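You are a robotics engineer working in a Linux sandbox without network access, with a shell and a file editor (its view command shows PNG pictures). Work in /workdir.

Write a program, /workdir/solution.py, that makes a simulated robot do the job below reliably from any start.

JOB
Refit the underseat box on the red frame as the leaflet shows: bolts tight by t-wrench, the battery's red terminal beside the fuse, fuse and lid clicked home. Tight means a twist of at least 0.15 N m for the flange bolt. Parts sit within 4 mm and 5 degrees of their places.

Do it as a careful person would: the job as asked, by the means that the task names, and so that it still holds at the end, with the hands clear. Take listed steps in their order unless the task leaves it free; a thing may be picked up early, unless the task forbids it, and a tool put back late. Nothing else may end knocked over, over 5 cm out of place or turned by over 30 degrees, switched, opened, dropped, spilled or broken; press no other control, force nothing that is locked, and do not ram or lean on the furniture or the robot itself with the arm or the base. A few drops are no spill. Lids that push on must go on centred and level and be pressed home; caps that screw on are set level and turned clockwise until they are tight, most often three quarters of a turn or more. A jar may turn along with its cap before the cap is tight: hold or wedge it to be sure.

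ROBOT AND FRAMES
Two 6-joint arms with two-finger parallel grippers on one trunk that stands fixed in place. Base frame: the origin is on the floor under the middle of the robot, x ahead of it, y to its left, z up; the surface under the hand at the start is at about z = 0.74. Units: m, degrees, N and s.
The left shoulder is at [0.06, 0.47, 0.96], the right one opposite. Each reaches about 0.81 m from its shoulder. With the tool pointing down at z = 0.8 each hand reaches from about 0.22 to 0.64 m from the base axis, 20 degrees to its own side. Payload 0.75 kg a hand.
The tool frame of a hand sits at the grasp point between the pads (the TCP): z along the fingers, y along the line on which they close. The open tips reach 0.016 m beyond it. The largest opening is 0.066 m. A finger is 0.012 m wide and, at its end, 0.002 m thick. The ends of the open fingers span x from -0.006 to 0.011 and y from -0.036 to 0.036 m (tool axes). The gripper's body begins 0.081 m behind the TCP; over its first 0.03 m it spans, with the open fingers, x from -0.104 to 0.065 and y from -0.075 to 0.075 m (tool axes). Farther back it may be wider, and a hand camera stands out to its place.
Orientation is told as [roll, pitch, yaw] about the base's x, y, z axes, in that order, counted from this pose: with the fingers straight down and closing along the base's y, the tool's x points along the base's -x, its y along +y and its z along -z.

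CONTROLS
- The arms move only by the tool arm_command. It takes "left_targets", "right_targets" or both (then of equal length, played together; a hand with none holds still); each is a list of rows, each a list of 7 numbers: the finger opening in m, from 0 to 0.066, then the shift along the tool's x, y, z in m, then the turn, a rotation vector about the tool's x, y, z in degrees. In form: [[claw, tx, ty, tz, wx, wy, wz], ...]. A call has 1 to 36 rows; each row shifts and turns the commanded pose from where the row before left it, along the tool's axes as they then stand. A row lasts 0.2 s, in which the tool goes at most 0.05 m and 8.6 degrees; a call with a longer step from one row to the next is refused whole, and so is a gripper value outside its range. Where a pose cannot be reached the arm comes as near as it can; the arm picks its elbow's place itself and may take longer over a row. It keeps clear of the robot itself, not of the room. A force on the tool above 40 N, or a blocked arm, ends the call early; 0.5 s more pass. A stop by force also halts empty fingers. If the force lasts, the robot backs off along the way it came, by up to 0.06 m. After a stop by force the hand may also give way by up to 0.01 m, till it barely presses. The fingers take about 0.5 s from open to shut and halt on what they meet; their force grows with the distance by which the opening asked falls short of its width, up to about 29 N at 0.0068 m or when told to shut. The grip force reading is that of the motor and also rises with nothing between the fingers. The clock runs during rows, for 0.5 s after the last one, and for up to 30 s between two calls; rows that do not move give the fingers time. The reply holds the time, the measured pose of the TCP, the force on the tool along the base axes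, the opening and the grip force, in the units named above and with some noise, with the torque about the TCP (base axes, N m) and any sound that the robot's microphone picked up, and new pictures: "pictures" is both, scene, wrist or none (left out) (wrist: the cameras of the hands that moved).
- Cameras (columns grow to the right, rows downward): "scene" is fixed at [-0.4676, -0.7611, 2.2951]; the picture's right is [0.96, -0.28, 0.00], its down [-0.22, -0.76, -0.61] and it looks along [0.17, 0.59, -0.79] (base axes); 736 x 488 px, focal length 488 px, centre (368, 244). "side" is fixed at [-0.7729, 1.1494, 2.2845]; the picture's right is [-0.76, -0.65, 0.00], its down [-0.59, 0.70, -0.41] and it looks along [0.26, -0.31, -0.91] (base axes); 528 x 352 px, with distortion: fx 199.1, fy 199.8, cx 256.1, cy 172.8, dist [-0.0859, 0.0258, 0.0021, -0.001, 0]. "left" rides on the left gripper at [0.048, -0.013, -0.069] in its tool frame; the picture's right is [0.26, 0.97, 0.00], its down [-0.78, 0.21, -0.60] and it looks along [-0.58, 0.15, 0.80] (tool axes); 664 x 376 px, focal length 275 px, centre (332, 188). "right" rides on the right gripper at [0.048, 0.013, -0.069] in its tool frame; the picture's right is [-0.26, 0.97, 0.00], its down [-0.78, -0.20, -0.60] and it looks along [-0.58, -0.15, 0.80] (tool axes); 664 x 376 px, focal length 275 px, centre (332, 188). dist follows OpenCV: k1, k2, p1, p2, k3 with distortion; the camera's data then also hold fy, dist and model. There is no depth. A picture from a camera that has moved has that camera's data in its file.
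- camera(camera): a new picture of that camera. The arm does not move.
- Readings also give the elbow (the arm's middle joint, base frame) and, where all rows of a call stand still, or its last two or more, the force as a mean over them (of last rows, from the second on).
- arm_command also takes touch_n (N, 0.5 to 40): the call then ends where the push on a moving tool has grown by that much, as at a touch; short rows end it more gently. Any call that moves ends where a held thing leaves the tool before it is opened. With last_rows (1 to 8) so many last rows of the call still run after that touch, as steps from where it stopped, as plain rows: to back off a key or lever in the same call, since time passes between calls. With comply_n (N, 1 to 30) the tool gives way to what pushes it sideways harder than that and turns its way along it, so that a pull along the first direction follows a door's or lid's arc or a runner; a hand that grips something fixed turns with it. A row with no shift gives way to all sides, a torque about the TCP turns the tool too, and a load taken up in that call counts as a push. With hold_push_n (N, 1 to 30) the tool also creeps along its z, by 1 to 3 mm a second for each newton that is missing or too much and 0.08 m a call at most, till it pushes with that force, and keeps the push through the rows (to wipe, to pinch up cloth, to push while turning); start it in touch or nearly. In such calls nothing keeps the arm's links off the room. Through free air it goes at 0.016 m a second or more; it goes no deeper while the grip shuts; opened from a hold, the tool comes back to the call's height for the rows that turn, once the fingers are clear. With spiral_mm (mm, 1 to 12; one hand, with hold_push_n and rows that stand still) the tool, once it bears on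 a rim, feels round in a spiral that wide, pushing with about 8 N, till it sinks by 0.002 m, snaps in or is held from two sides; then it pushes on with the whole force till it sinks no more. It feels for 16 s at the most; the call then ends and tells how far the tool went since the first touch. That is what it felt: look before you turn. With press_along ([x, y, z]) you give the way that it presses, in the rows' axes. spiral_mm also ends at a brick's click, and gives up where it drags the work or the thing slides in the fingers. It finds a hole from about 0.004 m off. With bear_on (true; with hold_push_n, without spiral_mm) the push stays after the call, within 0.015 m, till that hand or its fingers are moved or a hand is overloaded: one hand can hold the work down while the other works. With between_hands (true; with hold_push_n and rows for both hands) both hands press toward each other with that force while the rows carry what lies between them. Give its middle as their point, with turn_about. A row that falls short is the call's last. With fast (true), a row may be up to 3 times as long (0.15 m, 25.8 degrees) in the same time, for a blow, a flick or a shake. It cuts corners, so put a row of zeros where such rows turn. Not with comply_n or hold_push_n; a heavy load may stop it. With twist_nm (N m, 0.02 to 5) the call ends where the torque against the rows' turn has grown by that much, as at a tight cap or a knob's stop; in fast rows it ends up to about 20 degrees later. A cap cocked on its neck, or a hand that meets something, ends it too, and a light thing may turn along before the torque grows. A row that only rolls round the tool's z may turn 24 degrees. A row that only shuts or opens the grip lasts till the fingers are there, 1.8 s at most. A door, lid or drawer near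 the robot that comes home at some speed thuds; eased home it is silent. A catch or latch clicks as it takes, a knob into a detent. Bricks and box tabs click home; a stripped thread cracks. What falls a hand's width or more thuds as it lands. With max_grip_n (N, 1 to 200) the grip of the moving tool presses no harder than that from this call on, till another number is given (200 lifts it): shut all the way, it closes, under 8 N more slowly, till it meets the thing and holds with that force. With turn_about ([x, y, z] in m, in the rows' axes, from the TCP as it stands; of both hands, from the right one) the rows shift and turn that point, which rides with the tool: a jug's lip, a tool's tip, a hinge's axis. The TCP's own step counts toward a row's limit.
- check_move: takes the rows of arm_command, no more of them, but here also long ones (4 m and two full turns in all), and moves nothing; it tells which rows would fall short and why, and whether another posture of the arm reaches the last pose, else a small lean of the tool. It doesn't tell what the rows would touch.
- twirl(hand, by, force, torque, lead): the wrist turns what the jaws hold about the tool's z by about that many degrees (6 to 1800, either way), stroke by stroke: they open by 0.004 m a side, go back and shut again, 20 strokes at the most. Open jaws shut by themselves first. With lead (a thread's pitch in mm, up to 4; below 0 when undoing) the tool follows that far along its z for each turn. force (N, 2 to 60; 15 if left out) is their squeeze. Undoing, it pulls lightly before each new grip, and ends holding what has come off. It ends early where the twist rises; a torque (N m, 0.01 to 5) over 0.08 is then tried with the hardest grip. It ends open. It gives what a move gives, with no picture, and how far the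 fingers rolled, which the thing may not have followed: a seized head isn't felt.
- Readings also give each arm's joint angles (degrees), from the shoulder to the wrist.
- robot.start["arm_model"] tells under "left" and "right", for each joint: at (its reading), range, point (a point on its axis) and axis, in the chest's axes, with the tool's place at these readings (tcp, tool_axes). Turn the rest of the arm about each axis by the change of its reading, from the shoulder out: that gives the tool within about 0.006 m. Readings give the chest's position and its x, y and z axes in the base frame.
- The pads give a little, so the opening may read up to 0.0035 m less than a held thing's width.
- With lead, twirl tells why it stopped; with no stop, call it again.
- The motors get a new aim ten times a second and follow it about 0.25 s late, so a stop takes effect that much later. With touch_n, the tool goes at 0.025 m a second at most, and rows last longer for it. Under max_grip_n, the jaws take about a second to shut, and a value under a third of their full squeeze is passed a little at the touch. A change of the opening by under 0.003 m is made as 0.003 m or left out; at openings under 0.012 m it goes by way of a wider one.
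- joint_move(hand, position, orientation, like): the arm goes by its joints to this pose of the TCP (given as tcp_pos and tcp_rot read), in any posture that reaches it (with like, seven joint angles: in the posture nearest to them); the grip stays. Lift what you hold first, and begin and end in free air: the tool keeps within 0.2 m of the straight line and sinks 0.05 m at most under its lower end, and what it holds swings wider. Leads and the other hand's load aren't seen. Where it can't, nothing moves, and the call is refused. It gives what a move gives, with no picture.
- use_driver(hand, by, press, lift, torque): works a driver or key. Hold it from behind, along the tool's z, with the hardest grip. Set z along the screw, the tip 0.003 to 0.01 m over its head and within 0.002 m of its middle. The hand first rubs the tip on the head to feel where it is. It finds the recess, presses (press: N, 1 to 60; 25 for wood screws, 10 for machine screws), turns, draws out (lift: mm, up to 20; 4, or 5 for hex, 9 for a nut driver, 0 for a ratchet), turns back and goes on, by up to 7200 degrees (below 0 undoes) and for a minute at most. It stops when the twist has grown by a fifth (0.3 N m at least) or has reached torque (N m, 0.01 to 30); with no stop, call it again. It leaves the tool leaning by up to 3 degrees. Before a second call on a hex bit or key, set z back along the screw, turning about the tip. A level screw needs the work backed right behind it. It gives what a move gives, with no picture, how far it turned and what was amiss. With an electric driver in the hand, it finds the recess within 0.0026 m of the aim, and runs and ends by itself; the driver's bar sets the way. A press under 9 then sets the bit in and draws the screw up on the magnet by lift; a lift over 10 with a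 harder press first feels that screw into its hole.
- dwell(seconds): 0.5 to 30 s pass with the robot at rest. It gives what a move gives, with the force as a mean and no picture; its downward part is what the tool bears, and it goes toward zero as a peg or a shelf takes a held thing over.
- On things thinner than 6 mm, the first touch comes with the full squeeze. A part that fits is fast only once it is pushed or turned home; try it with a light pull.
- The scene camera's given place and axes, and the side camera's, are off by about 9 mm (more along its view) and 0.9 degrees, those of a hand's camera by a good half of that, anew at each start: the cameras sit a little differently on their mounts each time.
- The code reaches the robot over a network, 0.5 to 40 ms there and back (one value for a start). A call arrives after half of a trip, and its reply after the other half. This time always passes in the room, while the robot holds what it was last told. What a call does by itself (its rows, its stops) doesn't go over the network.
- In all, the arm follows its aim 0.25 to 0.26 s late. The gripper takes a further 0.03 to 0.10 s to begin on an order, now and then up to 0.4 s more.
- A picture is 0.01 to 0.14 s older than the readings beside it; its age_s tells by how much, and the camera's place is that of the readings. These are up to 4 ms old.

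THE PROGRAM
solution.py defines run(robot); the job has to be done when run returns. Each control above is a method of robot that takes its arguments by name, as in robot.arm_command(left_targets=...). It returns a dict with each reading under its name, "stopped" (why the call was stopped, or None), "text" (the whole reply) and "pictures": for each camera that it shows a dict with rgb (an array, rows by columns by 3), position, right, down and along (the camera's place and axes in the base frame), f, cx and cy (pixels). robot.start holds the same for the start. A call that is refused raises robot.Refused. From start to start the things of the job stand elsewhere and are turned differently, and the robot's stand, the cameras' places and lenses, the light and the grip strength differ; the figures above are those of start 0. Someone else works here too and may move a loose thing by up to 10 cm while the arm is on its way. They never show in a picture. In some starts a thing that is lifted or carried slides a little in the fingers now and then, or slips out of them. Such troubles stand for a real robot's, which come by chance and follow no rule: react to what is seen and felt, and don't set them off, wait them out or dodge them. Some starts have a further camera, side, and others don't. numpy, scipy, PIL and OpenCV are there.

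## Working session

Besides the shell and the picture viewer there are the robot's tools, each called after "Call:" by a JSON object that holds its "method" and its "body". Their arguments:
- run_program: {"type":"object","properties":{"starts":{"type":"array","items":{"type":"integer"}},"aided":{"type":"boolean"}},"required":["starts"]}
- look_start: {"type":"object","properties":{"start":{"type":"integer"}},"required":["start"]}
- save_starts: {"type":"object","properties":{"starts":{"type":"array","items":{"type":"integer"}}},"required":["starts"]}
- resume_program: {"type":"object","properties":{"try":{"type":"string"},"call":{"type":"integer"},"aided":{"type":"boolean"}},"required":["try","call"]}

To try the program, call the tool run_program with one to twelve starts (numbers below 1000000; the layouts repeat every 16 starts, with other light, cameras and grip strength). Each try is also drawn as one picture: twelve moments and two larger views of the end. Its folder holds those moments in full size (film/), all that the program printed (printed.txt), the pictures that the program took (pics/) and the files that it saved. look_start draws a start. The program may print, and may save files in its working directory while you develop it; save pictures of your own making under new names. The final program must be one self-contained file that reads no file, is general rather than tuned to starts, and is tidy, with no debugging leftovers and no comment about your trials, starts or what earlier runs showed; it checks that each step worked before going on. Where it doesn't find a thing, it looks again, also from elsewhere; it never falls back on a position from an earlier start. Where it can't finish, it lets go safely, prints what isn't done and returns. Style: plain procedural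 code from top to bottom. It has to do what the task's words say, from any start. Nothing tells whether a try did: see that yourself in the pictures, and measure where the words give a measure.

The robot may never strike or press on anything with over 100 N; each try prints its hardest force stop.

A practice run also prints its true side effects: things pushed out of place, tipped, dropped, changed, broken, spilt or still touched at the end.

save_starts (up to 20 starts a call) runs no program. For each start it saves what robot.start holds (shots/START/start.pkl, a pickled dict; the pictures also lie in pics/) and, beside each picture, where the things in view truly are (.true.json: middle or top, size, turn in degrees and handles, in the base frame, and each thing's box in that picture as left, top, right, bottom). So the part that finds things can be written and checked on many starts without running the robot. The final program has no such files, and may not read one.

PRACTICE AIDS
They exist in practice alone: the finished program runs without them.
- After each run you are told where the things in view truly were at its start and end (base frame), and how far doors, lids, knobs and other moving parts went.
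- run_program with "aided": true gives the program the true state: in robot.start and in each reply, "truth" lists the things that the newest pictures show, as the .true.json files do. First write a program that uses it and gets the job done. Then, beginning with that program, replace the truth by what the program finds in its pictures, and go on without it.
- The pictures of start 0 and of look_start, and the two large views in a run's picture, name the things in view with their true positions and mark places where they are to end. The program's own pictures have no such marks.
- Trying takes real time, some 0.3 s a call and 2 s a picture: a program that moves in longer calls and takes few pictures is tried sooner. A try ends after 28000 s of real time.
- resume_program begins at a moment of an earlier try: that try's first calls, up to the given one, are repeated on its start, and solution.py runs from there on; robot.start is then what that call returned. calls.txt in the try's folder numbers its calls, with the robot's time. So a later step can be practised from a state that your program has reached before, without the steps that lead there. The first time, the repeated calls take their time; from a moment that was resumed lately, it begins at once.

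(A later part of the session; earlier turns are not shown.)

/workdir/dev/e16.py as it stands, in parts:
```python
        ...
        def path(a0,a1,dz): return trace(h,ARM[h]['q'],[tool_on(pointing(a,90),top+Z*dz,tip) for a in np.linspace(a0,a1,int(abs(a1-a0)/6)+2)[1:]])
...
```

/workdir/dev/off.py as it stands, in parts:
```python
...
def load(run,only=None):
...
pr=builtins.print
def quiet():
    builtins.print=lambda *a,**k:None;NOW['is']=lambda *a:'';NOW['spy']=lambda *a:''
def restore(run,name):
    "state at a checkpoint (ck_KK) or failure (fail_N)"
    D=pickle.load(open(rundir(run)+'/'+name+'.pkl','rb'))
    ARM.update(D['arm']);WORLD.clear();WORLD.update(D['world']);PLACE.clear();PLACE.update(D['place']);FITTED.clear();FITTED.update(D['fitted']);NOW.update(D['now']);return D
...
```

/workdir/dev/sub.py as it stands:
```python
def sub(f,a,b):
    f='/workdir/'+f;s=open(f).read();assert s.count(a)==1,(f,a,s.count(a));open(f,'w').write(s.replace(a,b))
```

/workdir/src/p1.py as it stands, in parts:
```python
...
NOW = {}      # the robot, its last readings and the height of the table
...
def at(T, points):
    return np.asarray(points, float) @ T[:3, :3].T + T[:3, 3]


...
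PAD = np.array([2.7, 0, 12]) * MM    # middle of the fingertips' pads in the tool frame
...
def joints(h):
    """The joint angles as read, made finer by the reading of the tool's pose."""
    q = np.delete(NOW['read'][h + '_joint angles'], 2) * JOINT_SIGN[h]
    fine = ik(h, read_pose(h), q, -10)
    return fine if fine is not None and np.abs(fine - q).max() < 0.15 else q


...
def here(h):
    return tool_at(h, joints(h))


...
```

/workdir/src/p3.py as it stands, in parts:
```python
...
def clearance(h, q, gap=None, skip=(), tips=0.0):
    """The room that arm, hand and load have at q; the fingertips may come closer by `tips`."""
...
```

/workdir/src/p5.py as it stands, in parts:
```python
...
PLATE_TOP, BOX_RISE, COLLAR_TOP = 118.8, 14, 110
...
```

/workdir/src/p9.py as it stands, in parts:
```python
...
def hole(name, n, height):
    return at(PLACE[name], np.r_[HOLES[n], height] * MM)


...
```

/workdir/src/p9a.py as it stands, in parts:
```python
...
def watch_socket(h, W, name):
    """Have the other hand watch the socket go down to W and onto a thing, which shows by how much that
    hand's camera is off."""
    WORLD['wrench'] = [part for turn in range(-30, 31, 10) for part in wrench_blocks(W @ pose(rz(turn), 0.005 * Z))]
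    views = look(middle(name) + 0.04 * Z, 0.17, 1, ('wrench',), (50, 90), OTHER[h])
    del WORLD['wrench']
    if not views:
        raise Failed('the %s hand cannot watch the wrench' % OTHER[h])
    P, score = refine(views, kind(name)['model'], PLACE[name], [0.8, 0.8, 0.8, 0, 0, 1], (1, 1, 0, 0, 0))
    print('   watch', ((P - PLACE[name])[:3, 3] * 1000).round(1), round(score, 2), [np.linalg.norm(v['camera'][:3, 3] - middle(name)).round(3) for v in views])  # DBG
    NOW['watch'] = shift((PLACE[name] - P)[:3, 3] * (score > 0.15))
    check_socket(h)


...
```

```bash
cd /workdir; cat src/p3.py src/p6.py
```

```text
# ------------------------------------------------------------ keeping clear

def block(T, xs, ys, zs):
    """The six faces of a block that spans these ranges (mm) in the frame T."""
    normals = np.r_[T[:3, :3].T, -T[:3, :3].T]
    reach = np.array([xs[1], ys[1], zs[1], -xs[0], -ys[0], -zs[0]]) * MM
    return np.c_[normals, reach + normals @ T[:3, 3]]


def lattice(xs, ys, zs, spacing=20):
    """Points that fill a block with these ranges (mm)."""
    rows = [np.linspace(a, b, int(np.ceil((b - a) / spacing)) + 1) for a, b in (xs, ys, zs)]
    return np.array(list(product(*rows))) * MM


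def finger_outline(depths):
    """Points round one finger at these depths behind its tip (mm); y counts from its pad."""
    points = []
    for d in depths:
        back = np.interp(d, [0, 16, 66, 76, 97], [-2, -7, -29, -29, -22])
        front = np.interp(d, [0, 16, 46, 64, 97], [7.5, 11, 18, 28, 22])
        thick = np.interp(d, [0, 16, 56, 97], [2, 8.5, 25, 26])
        points += product((back, (back + front) / 2, front), (0, thick), [16 - d])
    return np.array(points) * MM


FINGER = finger_outline([0, 4, 8, 13, 19, 26, 35, 45, 56, 66, 80, 95])
GRIPPER = np.r_[lattice((-32, 25), (-75, 75), (-100, -81)), lattice((-104, -80), (-25, 25), (-130, -98)),
                lattice((-70, -50), (-25, 25), (-135, -108)), lattice((43, 65), (-25, 25), (-88, -68))]


def links(h, q):
    """Balls that cover the arm from the shoulder to the back of the gripper."""
    _, points, T = chain(h, actual(h, q))
    stations = points[1], points[2], points[3], at(T, -0.115 * Z)
    return at(ARM[h]['base'], np.concatenate([np.linspace(a, b, n + 1)[1:]
                                              for a, b, n in zip(stations, stations[1:], (6, 10, 3))]))


def hand_points(gap):
    finger = FINGER + Y * gap / 2
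    return np.r_[finger, finger * [1, -1, 1], GRIPPER]


def distances(points, skip=()):
    """How far each point is from the nearest thing."""
    result = np.full(len(points), 1.0) if 'table' in skip else points[:, 2] - NOW['table']
    faces = [b for name, blocks in WORLD.items() if name not in skip for b in blocks]
    if faces:
        faces = np.transpose(faces, (1, 0, 2))
        heights = faces[..., :3] @ points.T - faces[..., 3:]
        result = np.minimum(result, heights.max(0).min(0))
    return result


def clearance(h, q, gap=None, skip=(), tips=0.0):
    """The room that arm, hand and load have at q; the fingertips may come closer by `tips`."""
    T, balls = tool_at(h, q), links(h, q)
    local = np.r_[hand_points(ARM[h]['gap'] if gap is None else gap),
                  ARM[h]['held'][:0 if 'load' in skip else None]]
    points = np.r_[at(T, local), balls]
    allowance = np.r_[tips * np.clip((local[:, 2] + 0.05) / 0.04, 0, 1), np.full(len(balls), -0.037)]
    own = np.r_[points[:len(local)], balls[15:16] * [1, 1, 0]] - SHOULDER[h]
    own[:, 2] = np.maximum(own[:, 2], 0)
    berth = 0.07 if 'shoulder' in skip else 0.11
    room = min(np.min(distances(points, skip) + allowance), np.linalg.norm(own, axis=1).min() - berth)
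    if 'other arm' not in skip:
        g = OTHER[h]
        others = np.r_[links(g, ARM[g]['q'])[6:], at(goal(g), np.r_[hand_points(ARM[g]['gap']), ARM[g]['held']][::5])]
        if np.linalg.norm(others - T[:3, 3], axis=1).min() < 0.4:
            gaps = np.linalg.norm(points[::3, None] - others, axis=2) + np.minimum(allowance[::3, None], 0)
            room = min(room, gaps[:, :13].min() - 0.045, gaps[:, 13:].min() - 0.02)
    return room


def least_room(h, qs, gap=None, skip=(), tips=0.0):
    return -1 if qs is None else min(clearance(h, q, gap, skip, tips) for q in qs)


def parked(h):
    return np.array([-5 * SIDE[h], -35, 115, 0, 85, 0.0])


def posture(h, T, margin=3):
    """The usual posture for a pose of the tool, or None."""
    return solve(h, T, parked(h) * [1, 1, 1, 1, -T[2, 2], 1], margin)


def way_out(h, q, gap, margin, arriving=False):
    """Small steps, upward by preference, that lead from q to where the arm has room, or back from there.
    From inside something they only lead up or back."""
    T, best = tool_at(h, q), (clearance(h, q, gap), [q])
    ways = unit([Z, -T[:3, 2], Z - T[:3, 2] + 1e-6, *[side + rise * Z for side in (X, -X, Y, -Y) for rise in (0, 1)]])
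    fringe, seen = [(0, 0, *best)], {(0, 0, 0)}
    while fringe and best[0] < margin and len(seen) < 300:
        _, _, room, qs = heappop(fringe)
        best, inside = max(best, (room, qs), key=lambda way: way[0]), room < -0.003
        for way in ways[:3 if inside else None] if room < margin and len(qs) < 12 else ():
            U = shift(0.01 * way) @ tool_at(h, qs[-1])
            cell = tuple(np.round((U - T)[:3, 3] / 0.004))
            step = None if cell in seen else solve(h, U, qs[-1], 1)
            seen.add(cell)
            if step is not None and (not arriving or step[1] < qs[-1][1] or may_rise(h, step)):
                left = clearance(h, step, gap)
                if inside or left > min(room, 0.008) - 0.0005:
                    heappush(fringe, (0.002 * len(qs) - left - 0.3 * (U - T)[2, 3], len(seen), left, qs + [step]))
    return best[1]


def waypoints(h, q0, q1):
    """Postures by way of which the arm may get from q0 to q1, starting with these two."""
    nodes = [q0, q1, parked(h)]
    for q in (q0, q1):
        T = tool_at(h, q)
        for rise, back in product((0, 0.04, 0.1, 0.18), (0, 0.05, 0.12)):
            nodes.append(solve(h, up(rise) @ T @ up(-back), q) if rise or back else None)
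        nodes += [np.r_[q[0], parked(h)[1:3], q[3:]], np.r_[q[0], parked(h)[1:5], q[5]]]
        nodes += [q + by * np.array([0, -1, bend, 0, 0.8 - bend, 0]) for by, bend in ((10, 0), (20, 0), (20, 1), (35, 1))]
        for turn, *by in RANDOM.normal((0, 0, 0, 0.12), (80, 0.07, 0.07, 0.06), (40 * (ARM[h]['mass'] > HEAVY), 4)):
            nodes.append(solve(h, shift(by) @ about(at(T, ARM[h]['centre']), rz(turn)) @ T, q))
    nodes += list((q0 + q1) / 2 + RANDOM.normal(0, 1, (30, 6)) * [15, 15, 15, 25, 25, 25] - [0, 15, 0, 0, 0, 0])
    return np.array([q for q in nodes if q is not None and np.all((q > LOWEST) & (q < HIGHEST))])


def route(h, q1, gap=None, margin=0.015, lean=25):
    """A way for the joints to q1 that keeps clear of everything and a load about upright, or None."""
    def slope(q):
        return slant((tool_at(h, q) @ ARM[h]['inside'])[:3, 2]) if ARM[h]['mass'] > 0.1 else 0

    def room(q):
        return -1 if slope(q) > lean else clearance(h, q, gap)

    def free(qs, need):
        return all(room(b) > need and (b[1] > a[1] - 0.1 or may_rise(h, a)) for a, b in zip(qs, qs[1:]))

    def leg(a, b, need):
        qs = straight(h, a, tool_at(h, b)) if ARM[h]['mass'] > HEAVY else None
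        if qs and np.abs(qs[-1] - b).max() < 1 and min(abs(q[4]) for q in qs) > 12 and free([a] + qs, need):
            return qs
        return arc(h, a, b) if free([a] + arc(h, a, b, 0.02, 7), need) else None

    gap, lean = max(ARM[h]['gap'], gap or 0), lean + max(slope(ARM[h]['q']), slope(q1))
    first, last = way_out(h, ARM[h]['q'], gap, margin), way_out(h, q1, gap, margin, True)
    nodes = waypoints(h, first[-1], last[-1])
    cost = np.linalg.norm((nodes[:, None] - nodes) * [1, 1, 1, 0.4, 0.4, 0.2], axis=2) + 10
    rooms, legs = {}, {}
    while True:
        length, before = dijkstra(sparse.csr_matrix(cost), indices=1, return_predecessors=True)
        if np.isinf(length[0]):
            return None
        i, way = 0, first[1:]
        while i != 1:
            j = before[i]
            for k in {i, j} - set(rooms):
                rooms[k] = room(nodes[k])
            if j > 1 and rooms[j] < margin:
                cost[j], cost[:, j] = 0, 0
                break
            if (i, j) not in legs:
                legs[i, j] = leg(nodes[i], nodes[j], min(margin, rooms[i] - MM, rooms[j] - MM))
            if legs[i, j] is None:
                cost[j, i] = 0
                break
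            way += legs[i, j] + [nodes[j]] * int(j != 1)
            i = j
        else:
            return way + last[::-1]


def travel(h, q, gap=None):
    if q is None:
        raise Failed('a place is out of reach of the %s arm' % h)
    heavy = ARM[h]['mass'] > HEAVY
    for margin, lean in zip((0.05, 0.035, 0.035, 0.02) if heavy else (0.015, 0.015, 0.01, 0.006), (8, 8, 15, 25)):
        way = route(h, q, gap, margin, lean if heavy else 25)
        if way is not None and follow(h, way, gap):
            return learn(h)
    raise Failed('there is no free way for the %s arm' % h)


def park(h):
    if np.abs(ARM[h]['q'] - parked(h)).max() > 2:
        travel(h, parked(h))


# ------------------------------------------------ ways to hold and to move them

def tool_on(R, point, pad=PAD):
    """The pose of a tool that is turned by R and has its pads at a point."""
    return pose(R, point - R @ pad)


def facing(direction, closing):
    """The turn of a tool that points along a direction and closes along another."""
    z = unit(direction)
    y = unit(closing - z * (z @ closing))
    return np.c_[np.cross(y, z), y, z]


def grips(point, closing, leans, width, gap, dislike=0.0, direction=-Z, seats=True):
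    """Grips on a point of a thing (mm), leaning about the line on which the fingers close. The fingers
    read `width` on it and open by `gap` to take it; `seats` tells if it can be fitted in such a grip."""
    return [dict(tool=tool_on(facing(rot(closing, -lean) @ direction, s * closing), np.array(point) * MM),
                 width=width * MM, gap=gap * MM, dislike=dislike + 0.4 * (min(abs(lean), 60) / 45) ** 2, seats=seats)
            for lean in leans for s in (1, -1)]


def wall_grips(xs, depth):
    """Grips on the long walls of the box, `depth` under their rim."""
    found = []
    for x, side in product(xs, (1, -1)):
        y, beyond = np.interp([x, x + 1], *RIM[:len(RIM) // 2].T) * -1
        R = rz(bearing([1, beyond - y]) * side) @ rot(X, -4.5 * side)
        point = np.array([x, side * (y - 2), 109.4]) - depth * R[:, 2]
        found += grips(point, R[:, 1] * side, range(-30, 31, 10), 4.5, 30, abs(x - np.mean(xs)) / 40, -R[:, 2])
    return found


LEANS = list(product([0], (0, -8, 8, -15, 15)))
SKEWS = list(product((0, -15, 15, -30, 30, -45, 45), (0, -12, 12, -24, 24)))
KIND = dict(
    frame=dict(model=FRAME, blocks=frame_blocks, centre=(0, 0, 110)),
    rack=dict(model=RACK, blocks=rack_blocks, centre=(0, 0, 10)),
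    stand=dict(model=STAND, blocks=stand_blocks, centre=(0, 0, STAND_TOP)),
    wrench=dict(model=WRENCH, hull=WRENCH_HULL, body=WRENCH['points'], blocks=wrench_blocks, mass=0.19,
                centre=(0, 0, 120), rests=[rot(X, 91.4)], rise=0.05, doubt=[1, 1, 1, 1, 1, 1], skews=LEANS,
                grips=grips((0, 0, 118), X, (-30, -15, 0, 15, 30), 7.5, 26, 0, -Y, False)[::2]),
    box=dict(model=BOX, hull=BOX_HULL, blocks=box_blocks, mass=0.5, centre=(0, 0, 50), rests=[np.eye(3)], rise=0.04,
             doubt=[1, 1, 1, 4, 1, 1], skews=[(0, 0)], grips=wall_grips((-12, 14, 40), 24)),
    battery=dict(model=BATTERY, blocks=battery_blocks, mass=0.45, centre=(0, 0, 42), rests=[np.eye(3)], rise=0.04,
                 doubt=[2, 1, 2, 2, 3, 2], skews=LEANS,
                 grips=grips((0, 0, 70), X, (-42, -35, -25, -12, 0, 12, 25, 35, 42), 38.5, 60)),
    lid=dict(model=LID, blocks=lid_blocks, mass=0.05, centre=(5, 0, 3), rests=[np.eye(3)], rise=0.04,
             doubt=[2, 1, 2, 2, 3, 2], skews=LEANS,
             grips=grips((21, 0, 11), X, (-42, -35, -25, -12, 0, 12, 25, 35, 42), 10.5, 26)),
    fuse=dict(model=FUSE, blocks=fuse_blocks, mass=0.01, centre=(0, 0, 17), rests=[ry(87), np.eye(3)], rise=0.035,
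              lies=[ry(87), ry(101), ry(73), ry(93) @ rz(18), ry(93) @ rz(-18), ry(88) @ rz(90), ry(0), ry(180)],
              scores=(0.5, 0.6), doubt=[1, 0.5, 1, 1, 4, 3], skews=SKEWS,
              grips=[dict(how, dislike=how['dislike'] + 4 * max(0, how['tool'][2, 0]))    # a low camera sees its foot
                     for lean in range(-30, 31, 5) for how in grips((0.12 * lean, 0, 30), Y, [lean], 20.5, 34)]
              + grips((0, 0, 27), Y, (-43, 43), 20.5, 34, seats=False)
              + grips((0, 0, 24), Y, (-115, -90, -65, 65, 90, 115), 20.5, 34, seats=False)
              + grips((0, 0, 24), X, (-115, -90, -65, -43, 43, 65, 90, 115), 15, 28, 0.3, seats=False)
              + grips((0, 0, 17), Z, (-25, 0, 25), 33.5, 48, 1.5, X, False)
              + grips((0, 0, 17), Z, (-25, 0, 25), 33.5, 48, 1.5, -X, False)),
    bolt=dict(model=BOLT, blocks=bolt_blocks, mass=0.01, centre=(0, 0, 3), rests=[ry(106)], rise=0.035,
              lies=[ry(106) @ rz(30), ry(100), ry(65) @ rz(15), ry(52), ry(180)],
              scores=(0.36, 0.45), doubt=[0.8, 0.5, 0.8, 2, 4, 3], skews=SKEWS,
              grips=grips((0, 0, 3.5), Y, (22, 35, 48, 55, 60, 63), 12.6, 24)[1::2]
              + grips((0, 0, 3.5), Y, (35, 50, 63, 80, 93, 106, 120, 137, 150), 12.6, 24, seats=False)
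              + grips((0, 0, 3.5), Y, (65, 80, 93, 106, 120, 137, 150), 12.6, 19, 1, seats=False)
              + grips((0, 0, -7), Y, (80, 106, 128, 148), 4.3, 12, 1.5, seats=False)
              + grips((0, 0, -0.5), Z, (-20, 0, 20), 18.5, 28, 2, X, False)))


def kind(name):
    return KIND[name.split()[0]]


def outline(name):
    points = kind(name).get('hull', kind(name)['model'])['points']
    return points[::len(points) // (500 if name == 'box' else 150) + 1]


def resting(model, R, place):
    """The pose of a shape that is turned by R and lies on the surface at `place`."""
    points = model['points'] @ R.T
    return pose(R, place - [*(points[:, :2].min(0) + points[:, :2].max(0)) / 2, min(points[:, 2].min(), 0)])


def load_of(name, tool):
    """The mass of a thing, and its centre in the frame of a tool that has this pose on it."""
    return kind(name)['mass'], at(inv(tool), np.array(kind(name)['centre']) * MM)


def effort(h, name, poses, grip, gap):
    """How awkward it is to lead a thing through some poses in a grip; infinite where it can't be done."""
    tools = [P @ grip['tool'] for P in poses]
    q = posture(h, tools[0]) if abs(tools[0][2, 1]) < 0.3 and tools[0][2, 2] < -0.4 else None
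    rest = None if q is None else trace(h, q, tools[1:], 50)
    if rest is None:
        return np.inf
    qs, skip = np.array([q] + rest), (name, 'other arm', 'load')
    room = least_room(h, qs, gap, skip, 0.002)
    if room < 0.0005:
        return np.inf
    around = least_room(h, qs, gap, skip + ('table',), 0.012)
    elbow = min(min(q[2], actual(h, q)[2]) for q in qs)
    wants = ((40 - elbow) / 15, (25 - np.abs(qs[:, 4]).min()) / 8, (0.006 - room) / 0.002,
             (0.014 - around) / 0.007, (strain(h, q, load_of(name, grip['tool'])) - STALL + 0.7) / 0.8)
    return grip['dislike'] + np.sum(np.maximum(wants, 0) ** 2)


def slide(h, name, P, T):
    """The shifts over the table, one after the other, that bring a thing at P with the tool on it at T to
    where it can be lifted, or None. Small things are pushed aside only if need be."""
    load, points = load_of(name, inv(P) @ T), at(P, outline(name))
    if load[0] < HEAVY:
        return []
    for spare, small in ((0.8, []), (0.45, []), (0.6, BOLTS + ['fuse']), (0.2, [])):
        skip, seen = (name, 'table', 'other arm', 'load', *small), {(0, 0)}
        ways = [(strain(h, posture(h, T, 1.5), load), distances(points, skip).min(), [(0, 0)])]
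        while ways and len(seen) < 250:
            torque, room, way = heappop(ways)
            if torque < STALL - spare:
                return [np.r_[cell, 0] * 0.01 for cell in way[1:]]
            for cell in set(product(*[(c - 1, c, c + 1) for c in way[-1]])) - seen:
                seen.add(cell)
                by = np.r_[cell, 0] * 0.01
                q, left = posture(h, shift(by) @ T), distances(points + by, skip).min()
                if q is not None and left > min(0.004, room + 0.001) and clearance(h, q, 0.04, skip) > 0.003:
                    heappush(ways, (strain(h, q, load), left, way + [cell]))
    return None


def lifts(P, height):
    return [up(z) @ P for z in np.linspace(0.003, height, int(height / 0.04) + 2)]


def rest_places(name, near):
    """Poses in which a thing can be put down on the way: on the table and clear of the rest. A bolt can also
    stand on its head on a flange of the fitted box, for where the hands share no other place."""
    spots = NOW['spots'][distances(NOW['spots'], (name, 'table')) > 0.025]
    reach = np.array([np.linalg.norm(spots - SHOULDER[h], axis=1) for h in HANDS])
    room = np.minimum(distances(spots + 0.05 * Z, (name, 'table')), 0.09)
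    wishes = [reach.max(0), np.linalg.norm(spots - near, axis=1), *np.abs(reach - 0.55), *np.abs(reach - 0.42)]
    wishes += [np.abs(reach.min(0) - 0.45) + RANDOM.uniform(0, 1, len(spots)) for _ in range(NOW['chance'])]
    places = []
    for R, yaw in product(kind(name)['rests'], range(0, 360, 20)):
        P = resting(kind(name)['model'], rz(yaw) @ R, np.zeros(3))
        points = at(P, outline(name))
        chosen = []
        for wish in wishes:
            order = np.argsort(wish - 3 * room + 0.2 * wishes[0])[:150]
            spot = next((s for s in spots[order] if distances(points + s, (name, 'table')).min() > 0.008), None)
            if spot is not None and all(np.linalg.norm(spot - other) > 0.05 for other in chosen):
                chosen.append(spot)
        places += [shift(spot) @ P for spot in chosen]
        if name in BOLTS and 'box' in FITTED:
            places += [pose(rz(yaw) @ ry(180), at(PLACE['box'], np.array([x, y, COLLAR_TOP + 9]) * MM))
                       for x, y in ((-181, 0), (181, -25))]
    return places


def efforts(h, name, grip, endings, places):
    """The effort of fitting a thing by each of the endings in a grip, and of having it at each place."""
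    return np.array([effort(h, name, way, grip, grip['width'] + 0.005) if grip['seats'] else np.inf for way in endings]
                    + [effort(h, name, lifts(P, kind(name)['rise']), grip, grip['gap']) for P in places])


def hazard(name, T, gap):
    """The risk in taking a thing with the tool at T: that the fingers land on something beside it if they are
    a little off, or that it goes wrong as it did before."""
    points = at(up(0.003) @ T, hand_points(gap))
    room = min(distances(points + [*offset, 0], (name, 'table')).min() for offset in ring(3, 8) * MM)
    return (min(room, 0) / 0.0007) ** 2 + 5 * sum(apart(T, U) < 0.005 and angle(T, U) < 10 for U in NOW['tried'])


def plan(name, P, endings, used=()):
    """How to take a thing at P so that it gets to its place with the least effort, directly or by way of
    places where it is taken anew, if possible not those `used` before. Gives the hand, the grip, the tool's
    pose, those places and what is left to do from each. With no endings the thing only has to be put aside."""
    keys = [(h, grip) for h in HANDS for grip in kind(name)['grips']]
    places, n = rest_places(name, P[:3, 3]), len(endings)
    table = np.array([efforts(h, name, grip, endings, places) for h, grip in keys])
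    detour = [3 + 4 * (place[2, 3] > NOW['table'] + 0.05)
              + sum(1 + 6 * (apart(place, U) < 0.01 and angle(place, U) < 10) for U in used) for place in places]
    left = np.r_[np.zeros(n), np.full(len(places), np.inf if n else 0)]
    for _ in range(3 if n else 0):
        left[n:] = (table[:, n:] + (table + left).min(1, keepdims=True)).min(0) + detour
    if name in BOLTS:
        P = pose(rz(bearing(P[:3, 2])) @ ry(slant(P[:3, 2])), P[:3, 3])
    spins, skews = (range(0, 360, 20), LEANS) if name in BOLTS and P[2, 2] < -0.9 else ([0], kind(name)['skews'])
    options = []
    for (k, (h, grip)), spin, (yaw, lean) in product(enumerate(keys), spins, skews):
        skew = abs(yaw) / 8 + abs(lean) / 5
        bound = (table[k] + left)[n if skew else 0:].min(initial=np.inf) + skew + RANDOM.uniform(0, NOW['chance'])
        S = P @ pose(rz(spin))
        T = S @ grip['tool']
        S = about(at(T, PAD), rz(yaw) @ rot(np.cross(Z, T[:3, 1]), lean)) @ S
        options.append((bound, h, dict(grip, seats=grip['seats'] and not skew), S))
    best = (np.inf,)
    for bound, h, grip, S in sorted(options, key=lambda option: option[0]):
        if bound + grip['dislike'] < best[0]:
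            T, total = S @ grip['tool'], bound + effort(h, name, lifts(S, kind(name)['rise']), grip, grip['gap'])
            total += total < best[0] and hazard(name, T, grip['gap'])
            if total < best[0] and slide(h, name, P, T) is not None:
                best = total, h, grip, T
    if np.isinf(best[0]):
        raise Failed('no hand can bring the %s to its place' % name)
    return (*best[1:], places, left)
```

```bash
cd /workdir; export OMP_NUM_THREADS=1; cat > tmp/t2.py <<'E'
import sys; sys.path.insert(0,'/workdir/dev')
from off import *
quiet()
V,L=load('072_start62',lambda v: False)
restore('072_start62','fail_561') if glob.glob('/workdir/runs/072_start62/fail_561.pkl') else restore('072_start62',glob.glob('/workdir/runs/072_start62/fail_*')[0].split('/')[-1][:-4])
for i in range(550,564):
    c,kw,r=L[i]
    if 'right_tcp_pos' not in r: pr(i+1,c);continue
    NOW['read']=r
    pr(i+1,c,len(kw.get('right_targets',[])),'pad',(at(here('right'),PAD)*1000).round(1),'q',joints('right').round(1),'F',r['right_wrist_force'],'M',r['right_ft_torque'],'room',round(clearance('right',joints('right'),0.0125,('load',)),4))
pr(hole('box',3,COLLAR_TOP))
E
python tmp/t2.py; ls runs/072_start62; grep -h "passed its limit" runs/06[3-9]*/debug.txt runs/07*/debug.txt -A1 | grep traced | sort | uniq -c
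```

```text
551 camera
552 arm_command 31 pad [ 578.1 -335.1  901.5] q [ 31.   27.8  95.1 -64.7  52.  -84.5] F [-3.7, -2.9, -0.2] M [0.23, 0.01, 0.19] room 0.0315
553 camera
554 arm_command 5 pad [ 579.2 -331.4  881.5] q [ 31.1  29.3  98.2 -71.3  48.1 -74.4] F [5.2, 4.1, -1.7] M [-0.09, 0.02, -0.24] room 0.013
555 arm_command 3 pad [ 578.6 -331.7  880.8] q [ 31.1  29.3  98.3 -71.2  48.1 -74.6] F [1.7, 0.1, -0.9] M [-0.1, -0.06, 0.03] room 0.0123
556 arm_command 3 pad [ 578.5 -331.7  880.1] q [ 31.1  29.4  98.2 -70.9  48.1 -74.5] F [0.7, -0.5, -0.9] M [0.09, -0.06, 0.27] room 0.0116
557 arm_command 3 pad [ 578.5 -331.8  880.2] q [ 31.1  29.3  98.2 -70.9  48.1 -74.5] F [1.1, 0.7, -1.7] M [0.06, -0.02, 0.21] room 0.0117
558 arm_command 3 pad [ 578.5 -331.7  880.3] q [ 31.1  29.3  98.2 -70.9  48.  -74.5] F [1.2, 0.5, -1.5] M [0.12, -0.04, 0.23] room 0.0118
559 arm_command 3 pad [ 578.1 -332.1  879.9] q [ 31.   29.3  98.3 -70.7  48.  -74.4] F [1.1, -0.3, -1.6] M [-0.02, -0.03, 0.12] room 0.0113
560 arm_command 6 pad [ 577.9 -331.3  872.2] q [ 31.2  30.2  98.8 -72.5  47.6 -72.9] F [-0.9, 0.4, -1.0] M [-0.24, -0.04, -0.14] room 0.0037
561 joint_move 0 pad [ 577.9 -331.1  872.2] q [ 31.1  30.1  98.7 -72.2  47.5 -73.4] F [-3.1, -2.0, -1.2] M [-0.06, -0.07, 0.08] room 0.0036
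562 arm_command 0 pad [ 578.2 -331.2  872.5] q [ 31.1  30.2  98.6 -72.2  47.5 -72.8] F [-0.4, 0.7, 0.0] M [0.23, 0.08, 0.05] room 0.0039
563 arm_command 35 pad [ 559.6 -442.   784.7] q [  5.3  31.9 123.5   7.4 -28.9  -8.7] F [2.8, 1.2, -0.2] M [0.03, 0.24, -0.07] room 0.0177
564 arm_command 9 pad [ 557.9 -441.8  747.9] q [  5.4  38.4 122.    6.5 -33.5  -7.7] F [-3.2, 0.2, -0.6] M [0.05, -0.25, -0.1] room 0.0016
[ 0.5805 -0.3309  0.8623]
calls.txt
ck_00.pkl
ck_01.pkl
ck_02.pkl
ck_03.pkl
ck_04.pkl
ck_05.pkl
ck_06.pkl
ck_07.pkl
ck_08.pkl
ck_09.pkl
ck_10.pkl
ck_11.pkl
ck_12.pkl
ck_13.pkl
ck_14.pkl
debug.txt
fail_561.pkl
fail_585.pkl
film
film.png
log.pkl
pics
printed.txt
solution.py
      1  ['traced', 'fit_box', 'lower_box', 'let_go', 'follow', 'send']
      1  ['traced', 'fit_box', 'lower_box', 'line', 'follow', 'send']
      2  ['traced', 'fit_lid', 'let_go', 'follow', 'send']
      5  ['traced', 'return_wrench', 'get_wrench', 'pass_wrench', 'travel', 'follow', 'send']
      1  ['traced', 'start_bolt', 'enter', 'line', 'follow', 'send']
      4  ['traced', 'tighten', 'engage', 'hover', 'go_above', 'travel', 'follow', 'send']
      1  ['traced', 'tighten', 'lift_wrench', 'line', 'follow', 'send']
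```

```bash
cd /workdir; cat > tmp/ed.py <<'E'
exec(open('/workdir/dev/sub.py').read())
sub('src/p9a.py',"* (score > 0.15))\n    check_socket","* (score > 0.1))\n    check_socket")
E
python tmp/ed.py; cat src/p4.py src/p5.py src/p7b.py
```

```text
# ------------------------------------------------------------------ seeing

FOCAL, WIDTH, HEIGHT = 275.4, 664, 376
LENS = np.array([[FOCAL, 0, 331.5], [0, FOCAL, 187.5], [0, 0, 1]])
WHOLE = np.pad(np.ones((HEIGHT - 6, WIDTH - 6)), 3)
TENSORS = {}    # the edge images that were last used


def project(camera, points):
    p = (np.asarray(points) - camera[:3, 3]) @ camera[:3, :3] @ LENS.T
    return p[..., :2] / np.maximum(p[..., 2:], 0.005)


def rays(camera, pixels):
    return unit(np.c_[pixels, np.ones(len(pixels))] @ np.linalg.inv(LENS).T @ camera[:3, :3].T)


def on_plane(camera, pixels, z):
    d = rays(camera, pixels)
    return camera[:3, 3] + d * ((z - camera[2, 3]) / np.minimum(d[:, 2:], -0.05))


def finger_parts(gap):
    """The fingers as four convex clouds of points."""
    return [(finger_outline(depths) + Y * gap / 2) * [1, side, 1]
            for side, depths in product((1, -1), ([0, 16, 46], [46, 56, 66, 75]))]


def free_pixels(h, gap):
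    """The part of a hand's picture that its own fingers leave free."""
    mask = np.ones((HEIGHT, WIDTH), np.uint8)
    for part in finger_parts(gap):
        grown = (part[:, None] + lattice(*[(-1.5, 1.5)] * 3)).reshape(-1, 3)
        pixels = np.clip(project(ARM[h]['mount'], grown), -3000, 3000).astype(np.int32)
        cv2.fillConvexPoly(mask, cv2.convexHull(pixels), 0)
    mask[:3] = mask[-3:] = mask[:, :3] = mask[:, -3:] = 0
    return mask


def place_view(view):
    h = view['hand']
    view['tool'] = tool_at(h, view['q'])
    view['camera'] = view['tool'] @ ARM[h]['mount']
    view['free'] = free_pixels(h, view['gap'])
    return view


def snap(h):
    picture = call('camera', camera=h)['pictures'][h]
    NOW['pictures'] += 1
    return place_view(dict(number=NOW['pictures'], hand=h, rgb=picture['rgb'], q=joints(h), gap=opening(h)))


def hidden(eye, points, solids):
    """Which points lie behind one of these convex solids."""
    result = np.zeros(len(points), bool)
    way = unit(eye - points)
    far = np.linalg.norm(eye - points, axis=1)
    for faces in solids:
        rate = way @ faces[:, :3].T
        depth = faces[:, 3] - 0.15 * MM - points @ faces[:, :3].T
        t = depth / np.where(np.abs(rate) < 1e-9, 1e-9, rate)
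        enter = np.where(rate < 0, t, 0).max(1)
        leave = np.minimum(np.where(rate >= 0, t, 9).min(1), far)
        result |= np.maximum(enter, 0) < leave
    return result


def look_pose(h, target, distance, tilt, azimuth, spin=0, row=130):
    """The tool's pose that shows a target between the open fingers, the camera leaning by `tilt`."""
    mount = ARM[h]['mount']
    sight = rays(mount, [[332 + 8 * SIDE[h], row]])[0]
    R = pointing(azimuth, tilt, spin) @ rot(unit(np.cross(sight, Z)), slant(sight))
    return pose(R, target - R @ (mount[:3, 3] + sight * distance))


def look(target, distance, count=1, skip=(), tilts=(0, 45), h=None):
    """Pictures of a place from different sides, taken by the nearer hand unless one is named."""
    if h is None:
        h = 'left' if target[1] > 0 else 'right'
        park(OTHER[h])
    solids = [b for name, blocks in WORLD.items() if name not in skip for b in blocks]
    solids.append(block(goal(OTHER[h]), (-104, 70), (-80, 80), (-300, -55)))
    options = []
    for n, (far, *how) in enumerate(RANDOM.uniform((0, tilts[0], -180, -180), (1, tilts[1], 180, 180), (3000, 4))):
        if n > 600 and len(options) > 30:
            break
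        T = look_pose(h, target, distance + (0.2 * far ** 3 if n < 1200 else 0.4 * far), *how)
        q = solve(h, T, parked(h), 8)
        if q is not None and abs(q[3]) < 110 and abs(q[4]) > 12 and abs(q[5]) < 140:
            options.append((q, at(T, ARM[h]['mount'][:3, 3]) - target))
    views = []

    def cost(option):
        q, eye = option
        alike = sum(max(0, 0.55 - np.linalg.norm(unit(eye) - unit(v['camera'][:3, 3] - target))) for v in views)
        return np.linalg.norm(eye) / distance + 4 * alike + 0.001 * np.abs(q - ARM[h]['q']).sum() + 0.003 * slant(eye)

    while len(views) < count and options:
        options.sort(key=cost)
        while options:
            q, eye = options.pop(0)
            if clearance(h, q, 0.066) > 0.015 and not hidden(target + eye, target[None], solids)[0]:
                way = route(h, q, 0.066)
                if way is not None and follow(h, way, 0.066):
                    learn(h)
                    views.append(snap(h))
                    break
    return views


def look_again(view):
    travel(view['hand'], view['q'], 0.066)
    return snap(view['hand'])


def showing(views, point, within=0.6):
    """The views that show a point from no farther than `within`, the nearest first."""
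    def distance(view):
        u, v = project(view['camera'], point)
        inside = 25 < u < WIDTH - 25 and 20 < v < HEIGHT - 20 and view['free'][int(v), int(u)]
        return np.linalg.norm(view['camera'][:3, 3] - point) if inside else np.inf
    return [view for view in sorted(views, key=distance) if distance(view) < within]


# Things are known by their edges. A shape is made of prisms and of flat markings, all in mm.

def ring(radius, corners=20, x=0, y=0):
    a = np.arange(corners) * 2 * np.pi / corners
    return np.c_[x + radius * np.cos(a), y + radius * np.sin(a)]


def rectangle(xs, ys):
    return np.array([(xs[0], ys[0]), (xs[1], ys[0]), (xs[1], ys[1]), (xs[0], ys[1])], float)


def prism(outline, z0, z1, smooth=False):
    """The edges and faces of an upright prism whose outline runs anticlockwise."""
    a = np.c_[outline, np.zeros(len(outline))]
    b = np.roll(a, -1, 0)
    normals = unit(np.cross(b - a, Z))
    edges = []
    for i, n in enumerate(normals):
        edges += [(a[i] + Z * z1, b[i] + Z * z1, n, Z, True), (a[i] + Z * z0, b[i] + Z * z0, n, -Z, True),
                  (a[i] + Z * z0, a[i] + Z * z1, n, normals[i - 1], not smooth)]
    faces = np.r_[np.c_[normals, np.sum(normals * a, 1) * MM], [[0, 0, 1, z1 * MM], [0, 0, -1, -z0 * MM]]]
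    return edges, [faces]


def rod(a, b, radius):
    """A round bar from a to b."""
    way = np.subtract(b, a)
    R = rz(bearing(way)) @ ry(slant(way))
    edges, (faces,) = prism(ring(radius, 24), 0, np.linalg.norm(way), True)
    normals = faces[:, :3] @ R.T
    return ([(R @ p + a, R @ q + a, R @ n1, R @ n2, crease) for p, q, n1, n2, crease in edges],
            [np.c_[normals, faces[:, 3] + normals @ a * MM]])


def marking(outline, z, closed=True):
    a = np.c_[outline, np.full(len(outline), z)]
    return [(p, q, Z, Z, True) for p, q in zip(a, np.roll(a, -1, 0) if closed else a[1:])], []


def shape(spacing, *parts):
    """Sample the edges of some parts about every `spacing` mm."""
    rows = []
    for a, b, n1, n2, crease in (edge for edges, _ in parts for edge in edges):
        length = np.linalg.norm(b - a)
        n = max(1, round(length / spacing))
        rows += [((a + (b - a) * (i + 0.5) / n) * MM, unit(b - a), n1, n2, crease, length / n) for i in range(n)]
    names = 'points', 'along', 'face1', 'face2', 'crease', 'length'
    return dict(zip(names, map(np.array, zip(*rows))), solids=[s for _, solids in parts for s in solids])


def log_image(view):
    return cv2.GaussianBlur(np.log(view['rgb'].astype(np.float32) + 25), (0, 0), 0.6)


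def products(image):
    """The products of an image's slopes along its columns and rows, as a mean over the colours."""
    gx, gy = (cv2.Scharr(image, -1, *order, scale=1 / 32) for order in ((1, 0), (0, 1)))
    return [cv2.transform(p, np.full((1, 3), 1 / 3)) for p in (gx * gx, gx * gy, gy * gy)]


def gradients(view, blur):
    """The structure tensor of a picture, spread over `blur` pixels."""
    key = view['number'], blur
    if key in TENSORS:
        J = TENSORS.pop(key)
    elif blur:
        J = gradients(view, 0)
        J = cv2.GaussianBlur(J * (0.05 / (np.sqrt(J[..., :1] + J[..., 2:]) + 0.02)) ** 1.5, (0, 0), blur)
    else:
        J = np.dstack(products(log_image(view)))
    TENSORS[key] = J
    if len(TENSORS) > 20:
        del TENSORS[next(iter(TENSORS))]
    return J


def seen_edges(view, model, T, solids=()):
    """The edge samples that a view shows of a shape at T: points, normals in the picture, weights."""
    camera = view['camera']
    eye = at(inv(T), camera[:3, 3])
    front1, front2 = (np.sum((eye - model['points']) * model[f], 1) > 0 for f in ('face1', 'face2'))
    k = np.flatnonzero(np.where(model['crease'], front1 | front2, front1 ^ front2))
    k = k[~hidden(eye, model['points'][k], model['solids'])]
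    points = at(T, model['points'][k])
    pixels = project(camera, points)
    along = project(camera, points + model['along'][k] @ T[:3, :3].T * 0.1 * MM) - pixels + 1e-9
    u, v = np.clip(pixels, 0, [WIDTH - 1, HEIGHT - 1]).astype(int).T
    shown = (view['free'][v, u] > 0) & ~hidden(camera[:3, 3], points, solids)
    weight = model['length'][k] * np.minimum(np.linalg.norm(along, axis=1) * 10, 2.5)
    return points[shown], unit(along[shown] @ [[0, 1], [-1, 0]]), weight[shown]


def edge_scores(views, model, T, changes, blur=0, solids=(), pivot=None):
    """How well the pictures' edges bear out a shape at T after each of some changes (mm, degrees)."""
    pivot = T[:3, 3] if pivot is None else pivot
    turns = Rotation.from_rotvec(np.radians(changes[:, 3:])).as_matrix()
    total, weights = np.zeros(len(changes)), 1e-9
    for view in views:
        points, n, weight = seen_edges(view, model, T, solids)
        if len(points):
            moved = (points - pivot) @ turns.transpose(0, 2, 1) + pivot + changes[:, None, :3] * MM
            pixels = project(view['camera'], moved).astype(np.float32)
            J = cv2.remap(gradients(view, blur), pixels, None, cv2.INTER_LINEAR)
            across = J[..., 0] * n[:, 0] ** 2 + 2 * J[..., 1] * n[:, 0] * n[:, 1] + J[..., 2] * n[:, 1] ** 2
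            a, b = (np.sqrt(np.maximum(x, 0)) for x in (across, J[..., 0] + J[..., 2] - across))
            total += (a / (a + 0.05) - b / (b + 0.05)) @ weight
            weights += weight.sum()
    return total / weights, weights


def refine(views, model, T, spread, blurs=(2, 2, 1, 1, 0, 0, 0, 0), solids=(), pull=0.002, pivot=None):
    """The pose near T that fits the pictures best, and its score; `spread` is its doubt (mm, degrees)."""
    spread = np.array(spread, float)
    root, moved = np.diag(spread), np.zeros(6)
    for blur in blurs:
        changes = RANDOM.normal(0, 1, (300, 6)) @ root
        changes[0] = 0
        scores = edge_scores(views, model, T, changes, blur, solids, pivot)[0]
        scores -= pull * np.sum(((moved + changes) / np.maximum(spread, 1e-9)) ** 2, 1)
        best = changes[np.argsort(-scores)[:20]]
        step = best[:10].mean(0)
        moved += step
        T = shift(step[:3] * MM) @ about(T[:3, 3] if pivot is None else pivot, rot(step[3:], 1)) @ T
        root = np.linalg.qr(np.r_[(best - step) / np.sqrt(14), 0.3 * root], mode='r')
    return T, edge_scores(views, model, T, np.zeros((1, 6)), 0, solids)[0][0]


# -------------------------------------------------- the things, in millimetres

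def mirrored(half):
    """The outline of a thing whose half at positive y is given from its low x to its high x."""
    return np.array([(x, -y) for x, y in half] + list(half)[::-1], float)


def both(part):
    return [part(1), part(-1)]


HOLES = np.array([(-181.7, -50), (-181.7, 50), (181.7, -85), (181.7, 85)])
PLATES = ((-199, -165), (-79, 79)), ((165, 199), (-114, 114))
PLATE_TOP, BOX_RISE, COLLAR_TOP = 118.8, 14, 110
FRAME = shape(8, *[prism(rectangle(*plate), 112, PLATE_TOP) for plate in PLATES],
              *both(lambda s: rod((-175, 78 * s, 100), (-10, 110 * s, 100), 9)),
              *both(lambda s: rod((-10, 110 * s, 100), (128, 123 * s, 100), 9)),
              *both(lambda s: rod((186, 119 * s, 10), (186, 119 * s, 100), 9)),
              *both(lambda s: rod((-188, 78 * s, 10), (-188, 78 * s, 100), 9)),
              *[marking(ring(3, 12, *hole), PLATE_TOP) for hole in HOLES])

RIM = mirrored([(-163.5, 52), (-159.4, 69.5), (-136, 78.4), (0.6, 101.6), (143, 115.6), (158, 109), (164.5, 93)])
SOCKET = np.array([-70.8, -51.9, 73.6])
BOX = shape(5, marking(RIM, 109.4), marking(rectangle((-58, -53.5), (-86, 86)), 99.5),
            marking(rectangle((-161.5, -152.6), (-45, 45)), 99.5), marking(rectangle((19.5, 85), (-8.4, 9.2)), 4.4),
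            marking([(-166, 65), (-196.5, 65), (-196.5, -65), (-166, -65)], 109.4, False),
            marking([(166, 100), (196.5, 100), (196.5, -100), (166, -100)], 109.4, False),
            marking(rectangle((-11.2, 11.2), (-14.3, 14.3)) + SOCKET[:2], SOCKET[2]),
            marking(rectangle((-8.6, 8.6), (-11.6, 11.6)) + SOCKET[:2], SOCKET[2]),
            *[marking(ring(r, 16, *hole), COLLAR_TOP) for hole in HOLES for r in (3.7, 8.9)])
THREAD = shape(1, marking(ring(2.9, 16), 0))
COLLAR = shape(1.5, marking(ring(3.7, 16), 0), marking(ring(8.9, 24), 0))
BOX_HULL = shape(20, *[marking(RIM * (1 - (109.4 - z) * np.array([4, 7]) / 1e4), z) for z in (0, 20, 42, 64, 86, 109.4)],
                 marking(rectangle((-196.5, -166), (-65, 65)), 104), marking(rectangle((166, 196.5), (-100, 100)), 104))
BATTERY = shape(4, prism(rectangle((-19, 19), (-56, 56)), 0, 85),
                marking(rectangle((-17, 7), (-55, -32.5)), 86.7), marking(rectangle((-17, 7), (32.5, 55)), 86.7))
LID_EDGE = mirrored([(-53.2, 52), (-48.5, 65), (-33.3, 71.8), (53, 86.2)])
LID = shape(4, marking(LID_EDGE, 3), marking(rectangle((-42.7, 4), (-35.5, 35.5)), 3.3),
            marking([(-30.5, -35.5), (-30.5, 35.5)], 3.3, False), prism(rectangle((16, 26), (-25.5, 25.5)), 3, 15))
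FUSE = shape(1.5, prism(rectangle((-7, 7), (-10, 10)), 0, 22), prism(rectangle((-7.8, 7.8), (-10.6, 10.6)), 22, 34))
BOLT = shape(1.5, prism(ring(5.77, 6), 1.3, 9), prism(ring(7, 24), 0, 1.3, True), prism(ring(2.5, 16), -10, 0, True))
BOLT_CLOSE = shape(1, prism(ring(5.7, 6), 1.3, 8.4), marking(ring(5, 6), 9), prism(ring(6.9, 24), 0, 1.3, True),
                   prism(ring(2.5, 16), -10, 0, True))
WRENCH_PARTS = (prism(ring(8.2, 24), 0, 29, True), prism(ring(4.5, 24), 29, 155, True),
                rod((-90, 0, 159.5), (90, 0, 159.5), 4.5))
WRENCH, STEM, HANDLE = shape(4, *WRENCH_PARTS), shape(4, *WRENCH_PARTS[:2]), shape(4, WRENCH_PARTS[2])
WRENCH_HULL = shape(10, marking(ring(8.2, 8), -45), prism(ring(7, 4), -45, 155), WRENCH_PARTS[2])    # with room to slide
RACK = shape(4, prism(rectangle((-30, 30), (-105, 105)), 0, 7.7), prism(rectangle((-13, 13), (-88.5, 50.5)), 7.7, 21.5),
             *[marking(ring(2.4, 8, 0, y), 21.5) for y in (-73, -37, -1, 35)])
STAND_FLOOR, STAND_TOP, LEAFLET_SLOPE = 8, 57, 54
STAND = shape(3, prism(rectangle((-18, 18), (-18, 18)), 8, STAND_TOP), marking(ring(9.8, 24), STAND_TOP))
TRUNK = block(np.eye(4), (-250, 187), (-650, 650), (0, 855))
UNSEEN = [TRUNK, block(np.eye(4), (150, 900), (-900, 900), (0, 935)), block(np.eye(4), (720, 900), (-900, 900), (0, 1100)),
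          block(np.eye(4), (-600, 600), (-1200, -620), (0, 2000))]    # where the hands stay out until they have looked


def frame_blocks(T):
    tubes = [block(T @ pose(rz(turn * s), [0, 0.111 * s, 0]), xs, (-10, 10), (90, 110))
             for s in (1, -1) for turn, xs in ((11, (-200, 0)), (4.5, (0, 195)))]
    legs = [block(T @ shift(np.array([x, y * s, 0]) * MM), (-9, 9), (-9, 9), (0, 110))
            for s in (1, -1) for x, y in ((186, 119), (-188, 78))]
    plates = [block(T, *plate, (90, PLATE_TOP)) for plate in PLATES]
    return tubes + legs + plates + [block(T, (-205, 205), (-135, 135), (0, 10))]


def box_blocks(T):
    walls = []
    for a, b in zip(RIM, np.roll(RIM, -1, 0)):
        wall = T @ pose(rz(bearing(b - a)) @ rot(X, 4.5), np.r_[a, 109.4] * MM)
        walls.append(block(wall, (0, np.linalg.norm(b - a)), (0, 4), (-109.7, 0)))
    return walls + [block(T, (-197, -163), (-65, 65), (104, 110)), block(T, (164, 197), (-100, 100), (104, 110)),
                    block(T, (-58, -53.5), (-88, 88), (0, 99.5)), block(T, (-162, -152.6), (-45, 45), (90, 99.5)),
                    block(T, (-82, -58), (-66.2, -37.6), (0, SOCKET[2])), block(T, (-155, -30), (-72, 72), (0, 4.4)),
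                    block(T, (-30, 155), (-92, 92), (0, 4.4))] + both(
        lambda s: block(T @ shift(np.array([22.3 * s - 111.9, 0, 0]) * MM), (-1.3, 1.3), (-60, 60), (0, 34)))


def battery_blocks(T):
    return [block(T, (-19.5, 19.5), (-56.5, 56.5), (0, 85))] + both(
        lambda s: block(T @ shift(Y * 0.044 * s), (-11, 1), (-6, 6), (0, 94)))


def lid_blocks(T):
    return [block(T, (-53, 53), (-86, 86), (0, 3)), block(T, (16, 26), (-26, 26), (0, 19))]


def fuse_blocks(T):
    return [block(T, (-7.8, 7.8), (-10.6, 10.6), (0, 34))]


def bolt_blocks(T):
    return [block(T, (-7, 7), (-7, 7), (0, 9)), block(T, (-2.5, 2.5), (-2.5, 2.5), (-10, 0))]


def wrench_blocks(T):
    """Thicker than the wrench, which could else pass between the points that stand for a hand."""
    return [block(T, (-9, 9), (-9, 9), (0, 164)), block(T, (-93, 93), (-9, 9), (150.5, 168.5))]


def stand_blocks(T):
    return [block(T, (-28, 28), (-32, 32), (0, 8)), block(T, (-18, 18), (-18, 18), (0, STAND_TOP))]


def rack_blocks(T):
    screws = [block(T @ shift(np.array([x, y, 0]) * MM), (-3, 3), (-3, 3), (0, 10.7))
              for x, y in product((-22.5, 22.5), (-96, 96))]
    return screws + [block(T, (-30, 30), (-105, 105), (0, 7.7)), block(T, (-13, 13), (-88.5, 50.5), (0, 21.5))]


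# ----------------------------------------------------------- finding things

def plan_edges(view, corner, size, z, pixel, contrast):
    """The edges in a plan view: their strength, and a vector with twice the angle of their normal."""
    flat, covered, _ = plan_view(view, log_image(view), corner, size, z, pixel)
    yy, xy, xx = products(flat)
    strength = np.sqrt(xx + yy) + 1e-6
    return np.dstack([xx + yy, xx - yy, 2 * xy]) / (strength * (strength + contrast))[..., None], covered


def edge_map(views, corner, size, z, pixel):
    """The edges that the views agree on at the level z."""
    total, count = np.zeros((*size, 2), np.float32), np.zeros((*size, 1), np.float32)
    for view in views:
        edges, covered = plan_edges(view, corner, size, z, pixel, 0.04)
        covered = cv2.erode(covered, np.ones((3, 3)))[..., None]
        total += edges[..., 1:] * covered
        count += covered
    return total / (count + 1)


def peaks(image, window):
    found = np.argwhere((image == cv2.dilate(image, np.ones((window, window)))) & (image > 0))
    return found[np.argsort(-image[tuple(found.T)])]


def yellowness(colours):
    return np.minimum(colours[..., 0], colours[..., 1]) - colours[..., 2]


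def specks(name, views, centre, reach, z):
    """The places on the level z where the views agree on something yellow like the fuse, or with edges all
    round like a bolt, and how marked each of them is."""
    pixel = 1.5 * MM
    corner, size = np.asarray(centre[:2]) - reach, tuple(int(n) for n in 2 * reach * np.ones(2) / pixel)
    layers = []
    for view in views:
        if name == 'fuse':
            flat, covered, _ = plan_view(view, log_image(view), corner, size, z, pixel)
            marked = 150 * cv2.GaussianBlur(yellowness(flat), (0, 0), 4)
        else:
            edges, covered = plan_edges(view, corner, size, z, pixel, 0.1)
            edges = cv2.GaussianBlur(edges, (0, 0), 1.8)
            marked = 500 * (edges[..., 0] - np.hypot(edges[..., 1], edges[..., 2]))
        layers.append(np.uint8(np.where(cv2.erode(covered, np.ones((9, 9))), np.clip(marked, 0, 254), 255)))
    layers = np.sort(layers, 0)
    count = np.sum(layers < 255, 0)
    median = cv2.blur(np.float32(np.take_along_axis(layers, count[None] // 2, 0)[0] * (count > 2)), (3, 3))
    return [(median[i, j], np.r_[corner + np.array([i, j]) * pixel, z]) for i, j in peaks(median, 9)[:500]]


def candidates(views, model, R, centre, reach, floor):
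    """Where a shape that is tipped by R may rest on a floor within `reach` of a place: the edges that it shows
    from above are matched with those of the views."""
    P = resting(model, R, np.zeros(3))
    above = dict(camera=pose(DOWN, 0.8 * Z), free=np.ones((HEIGHT, WIDTH)))
    points, normals, weights = seen_edges(above, model, P)
    near = np.abs(points[:, 2:] - points[:, 2]) < 0.0045
    chosen = near[np.argmax(near @ weights)]
    points, normals, weights = points[chosen], normals[chosen] * [-1, 1], weights[chosen]
    radius = np.linalg.norm(points[:, :2], axis=1).max()
    pixel = np.clip(radius / 40, MM, 2 * MM)
    half = int(radius / pixel) + 3
    corner = np.asarray(centre[:2]) - reach - half * pixel
    size = tuple(int(n) for n in 2 * (reach * np.ones(2) / pixel + half) + 1)
    edges = edge_map(views, corner, size, NOW['table'] + floor + points[:, 2].mean(), pixel)
    best, best_yaw = -1, 0
    for yaw in np.arange(0, 360, np.degrees(2.5 * pixel / radius)):
        template = np.zeros((2 * half + 1, 2 * half + 1, 2), np.float32)
        double = np.radians(2 * (bearing(normals.T) + yaw))
        cells = np.round(points @ rz(yaw).T / pixel).astype(int) + half
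        np.add.at(template, (cells[:, 0], cells[:, 1]), np.c_[np.cos(double), np.sin(double)] * weights[:, None])
        match = cv2.matchTemplate(edges, cv2.GaussianBlur(template, (0, 0), 0.8), cv2.TM_CCORR) / weights.sum()
        best, best_yaw = np.maximum(best, match), np.where(match > best, yaw, best_yaw)
    return [pose(rz(best_yaw[i, j]), np.r_[corner + (np.array([i, j]) + half) * pixel, NOW['table'] + floor]) @ P
            for i, j in peaks(best, 13)[:3]]
```

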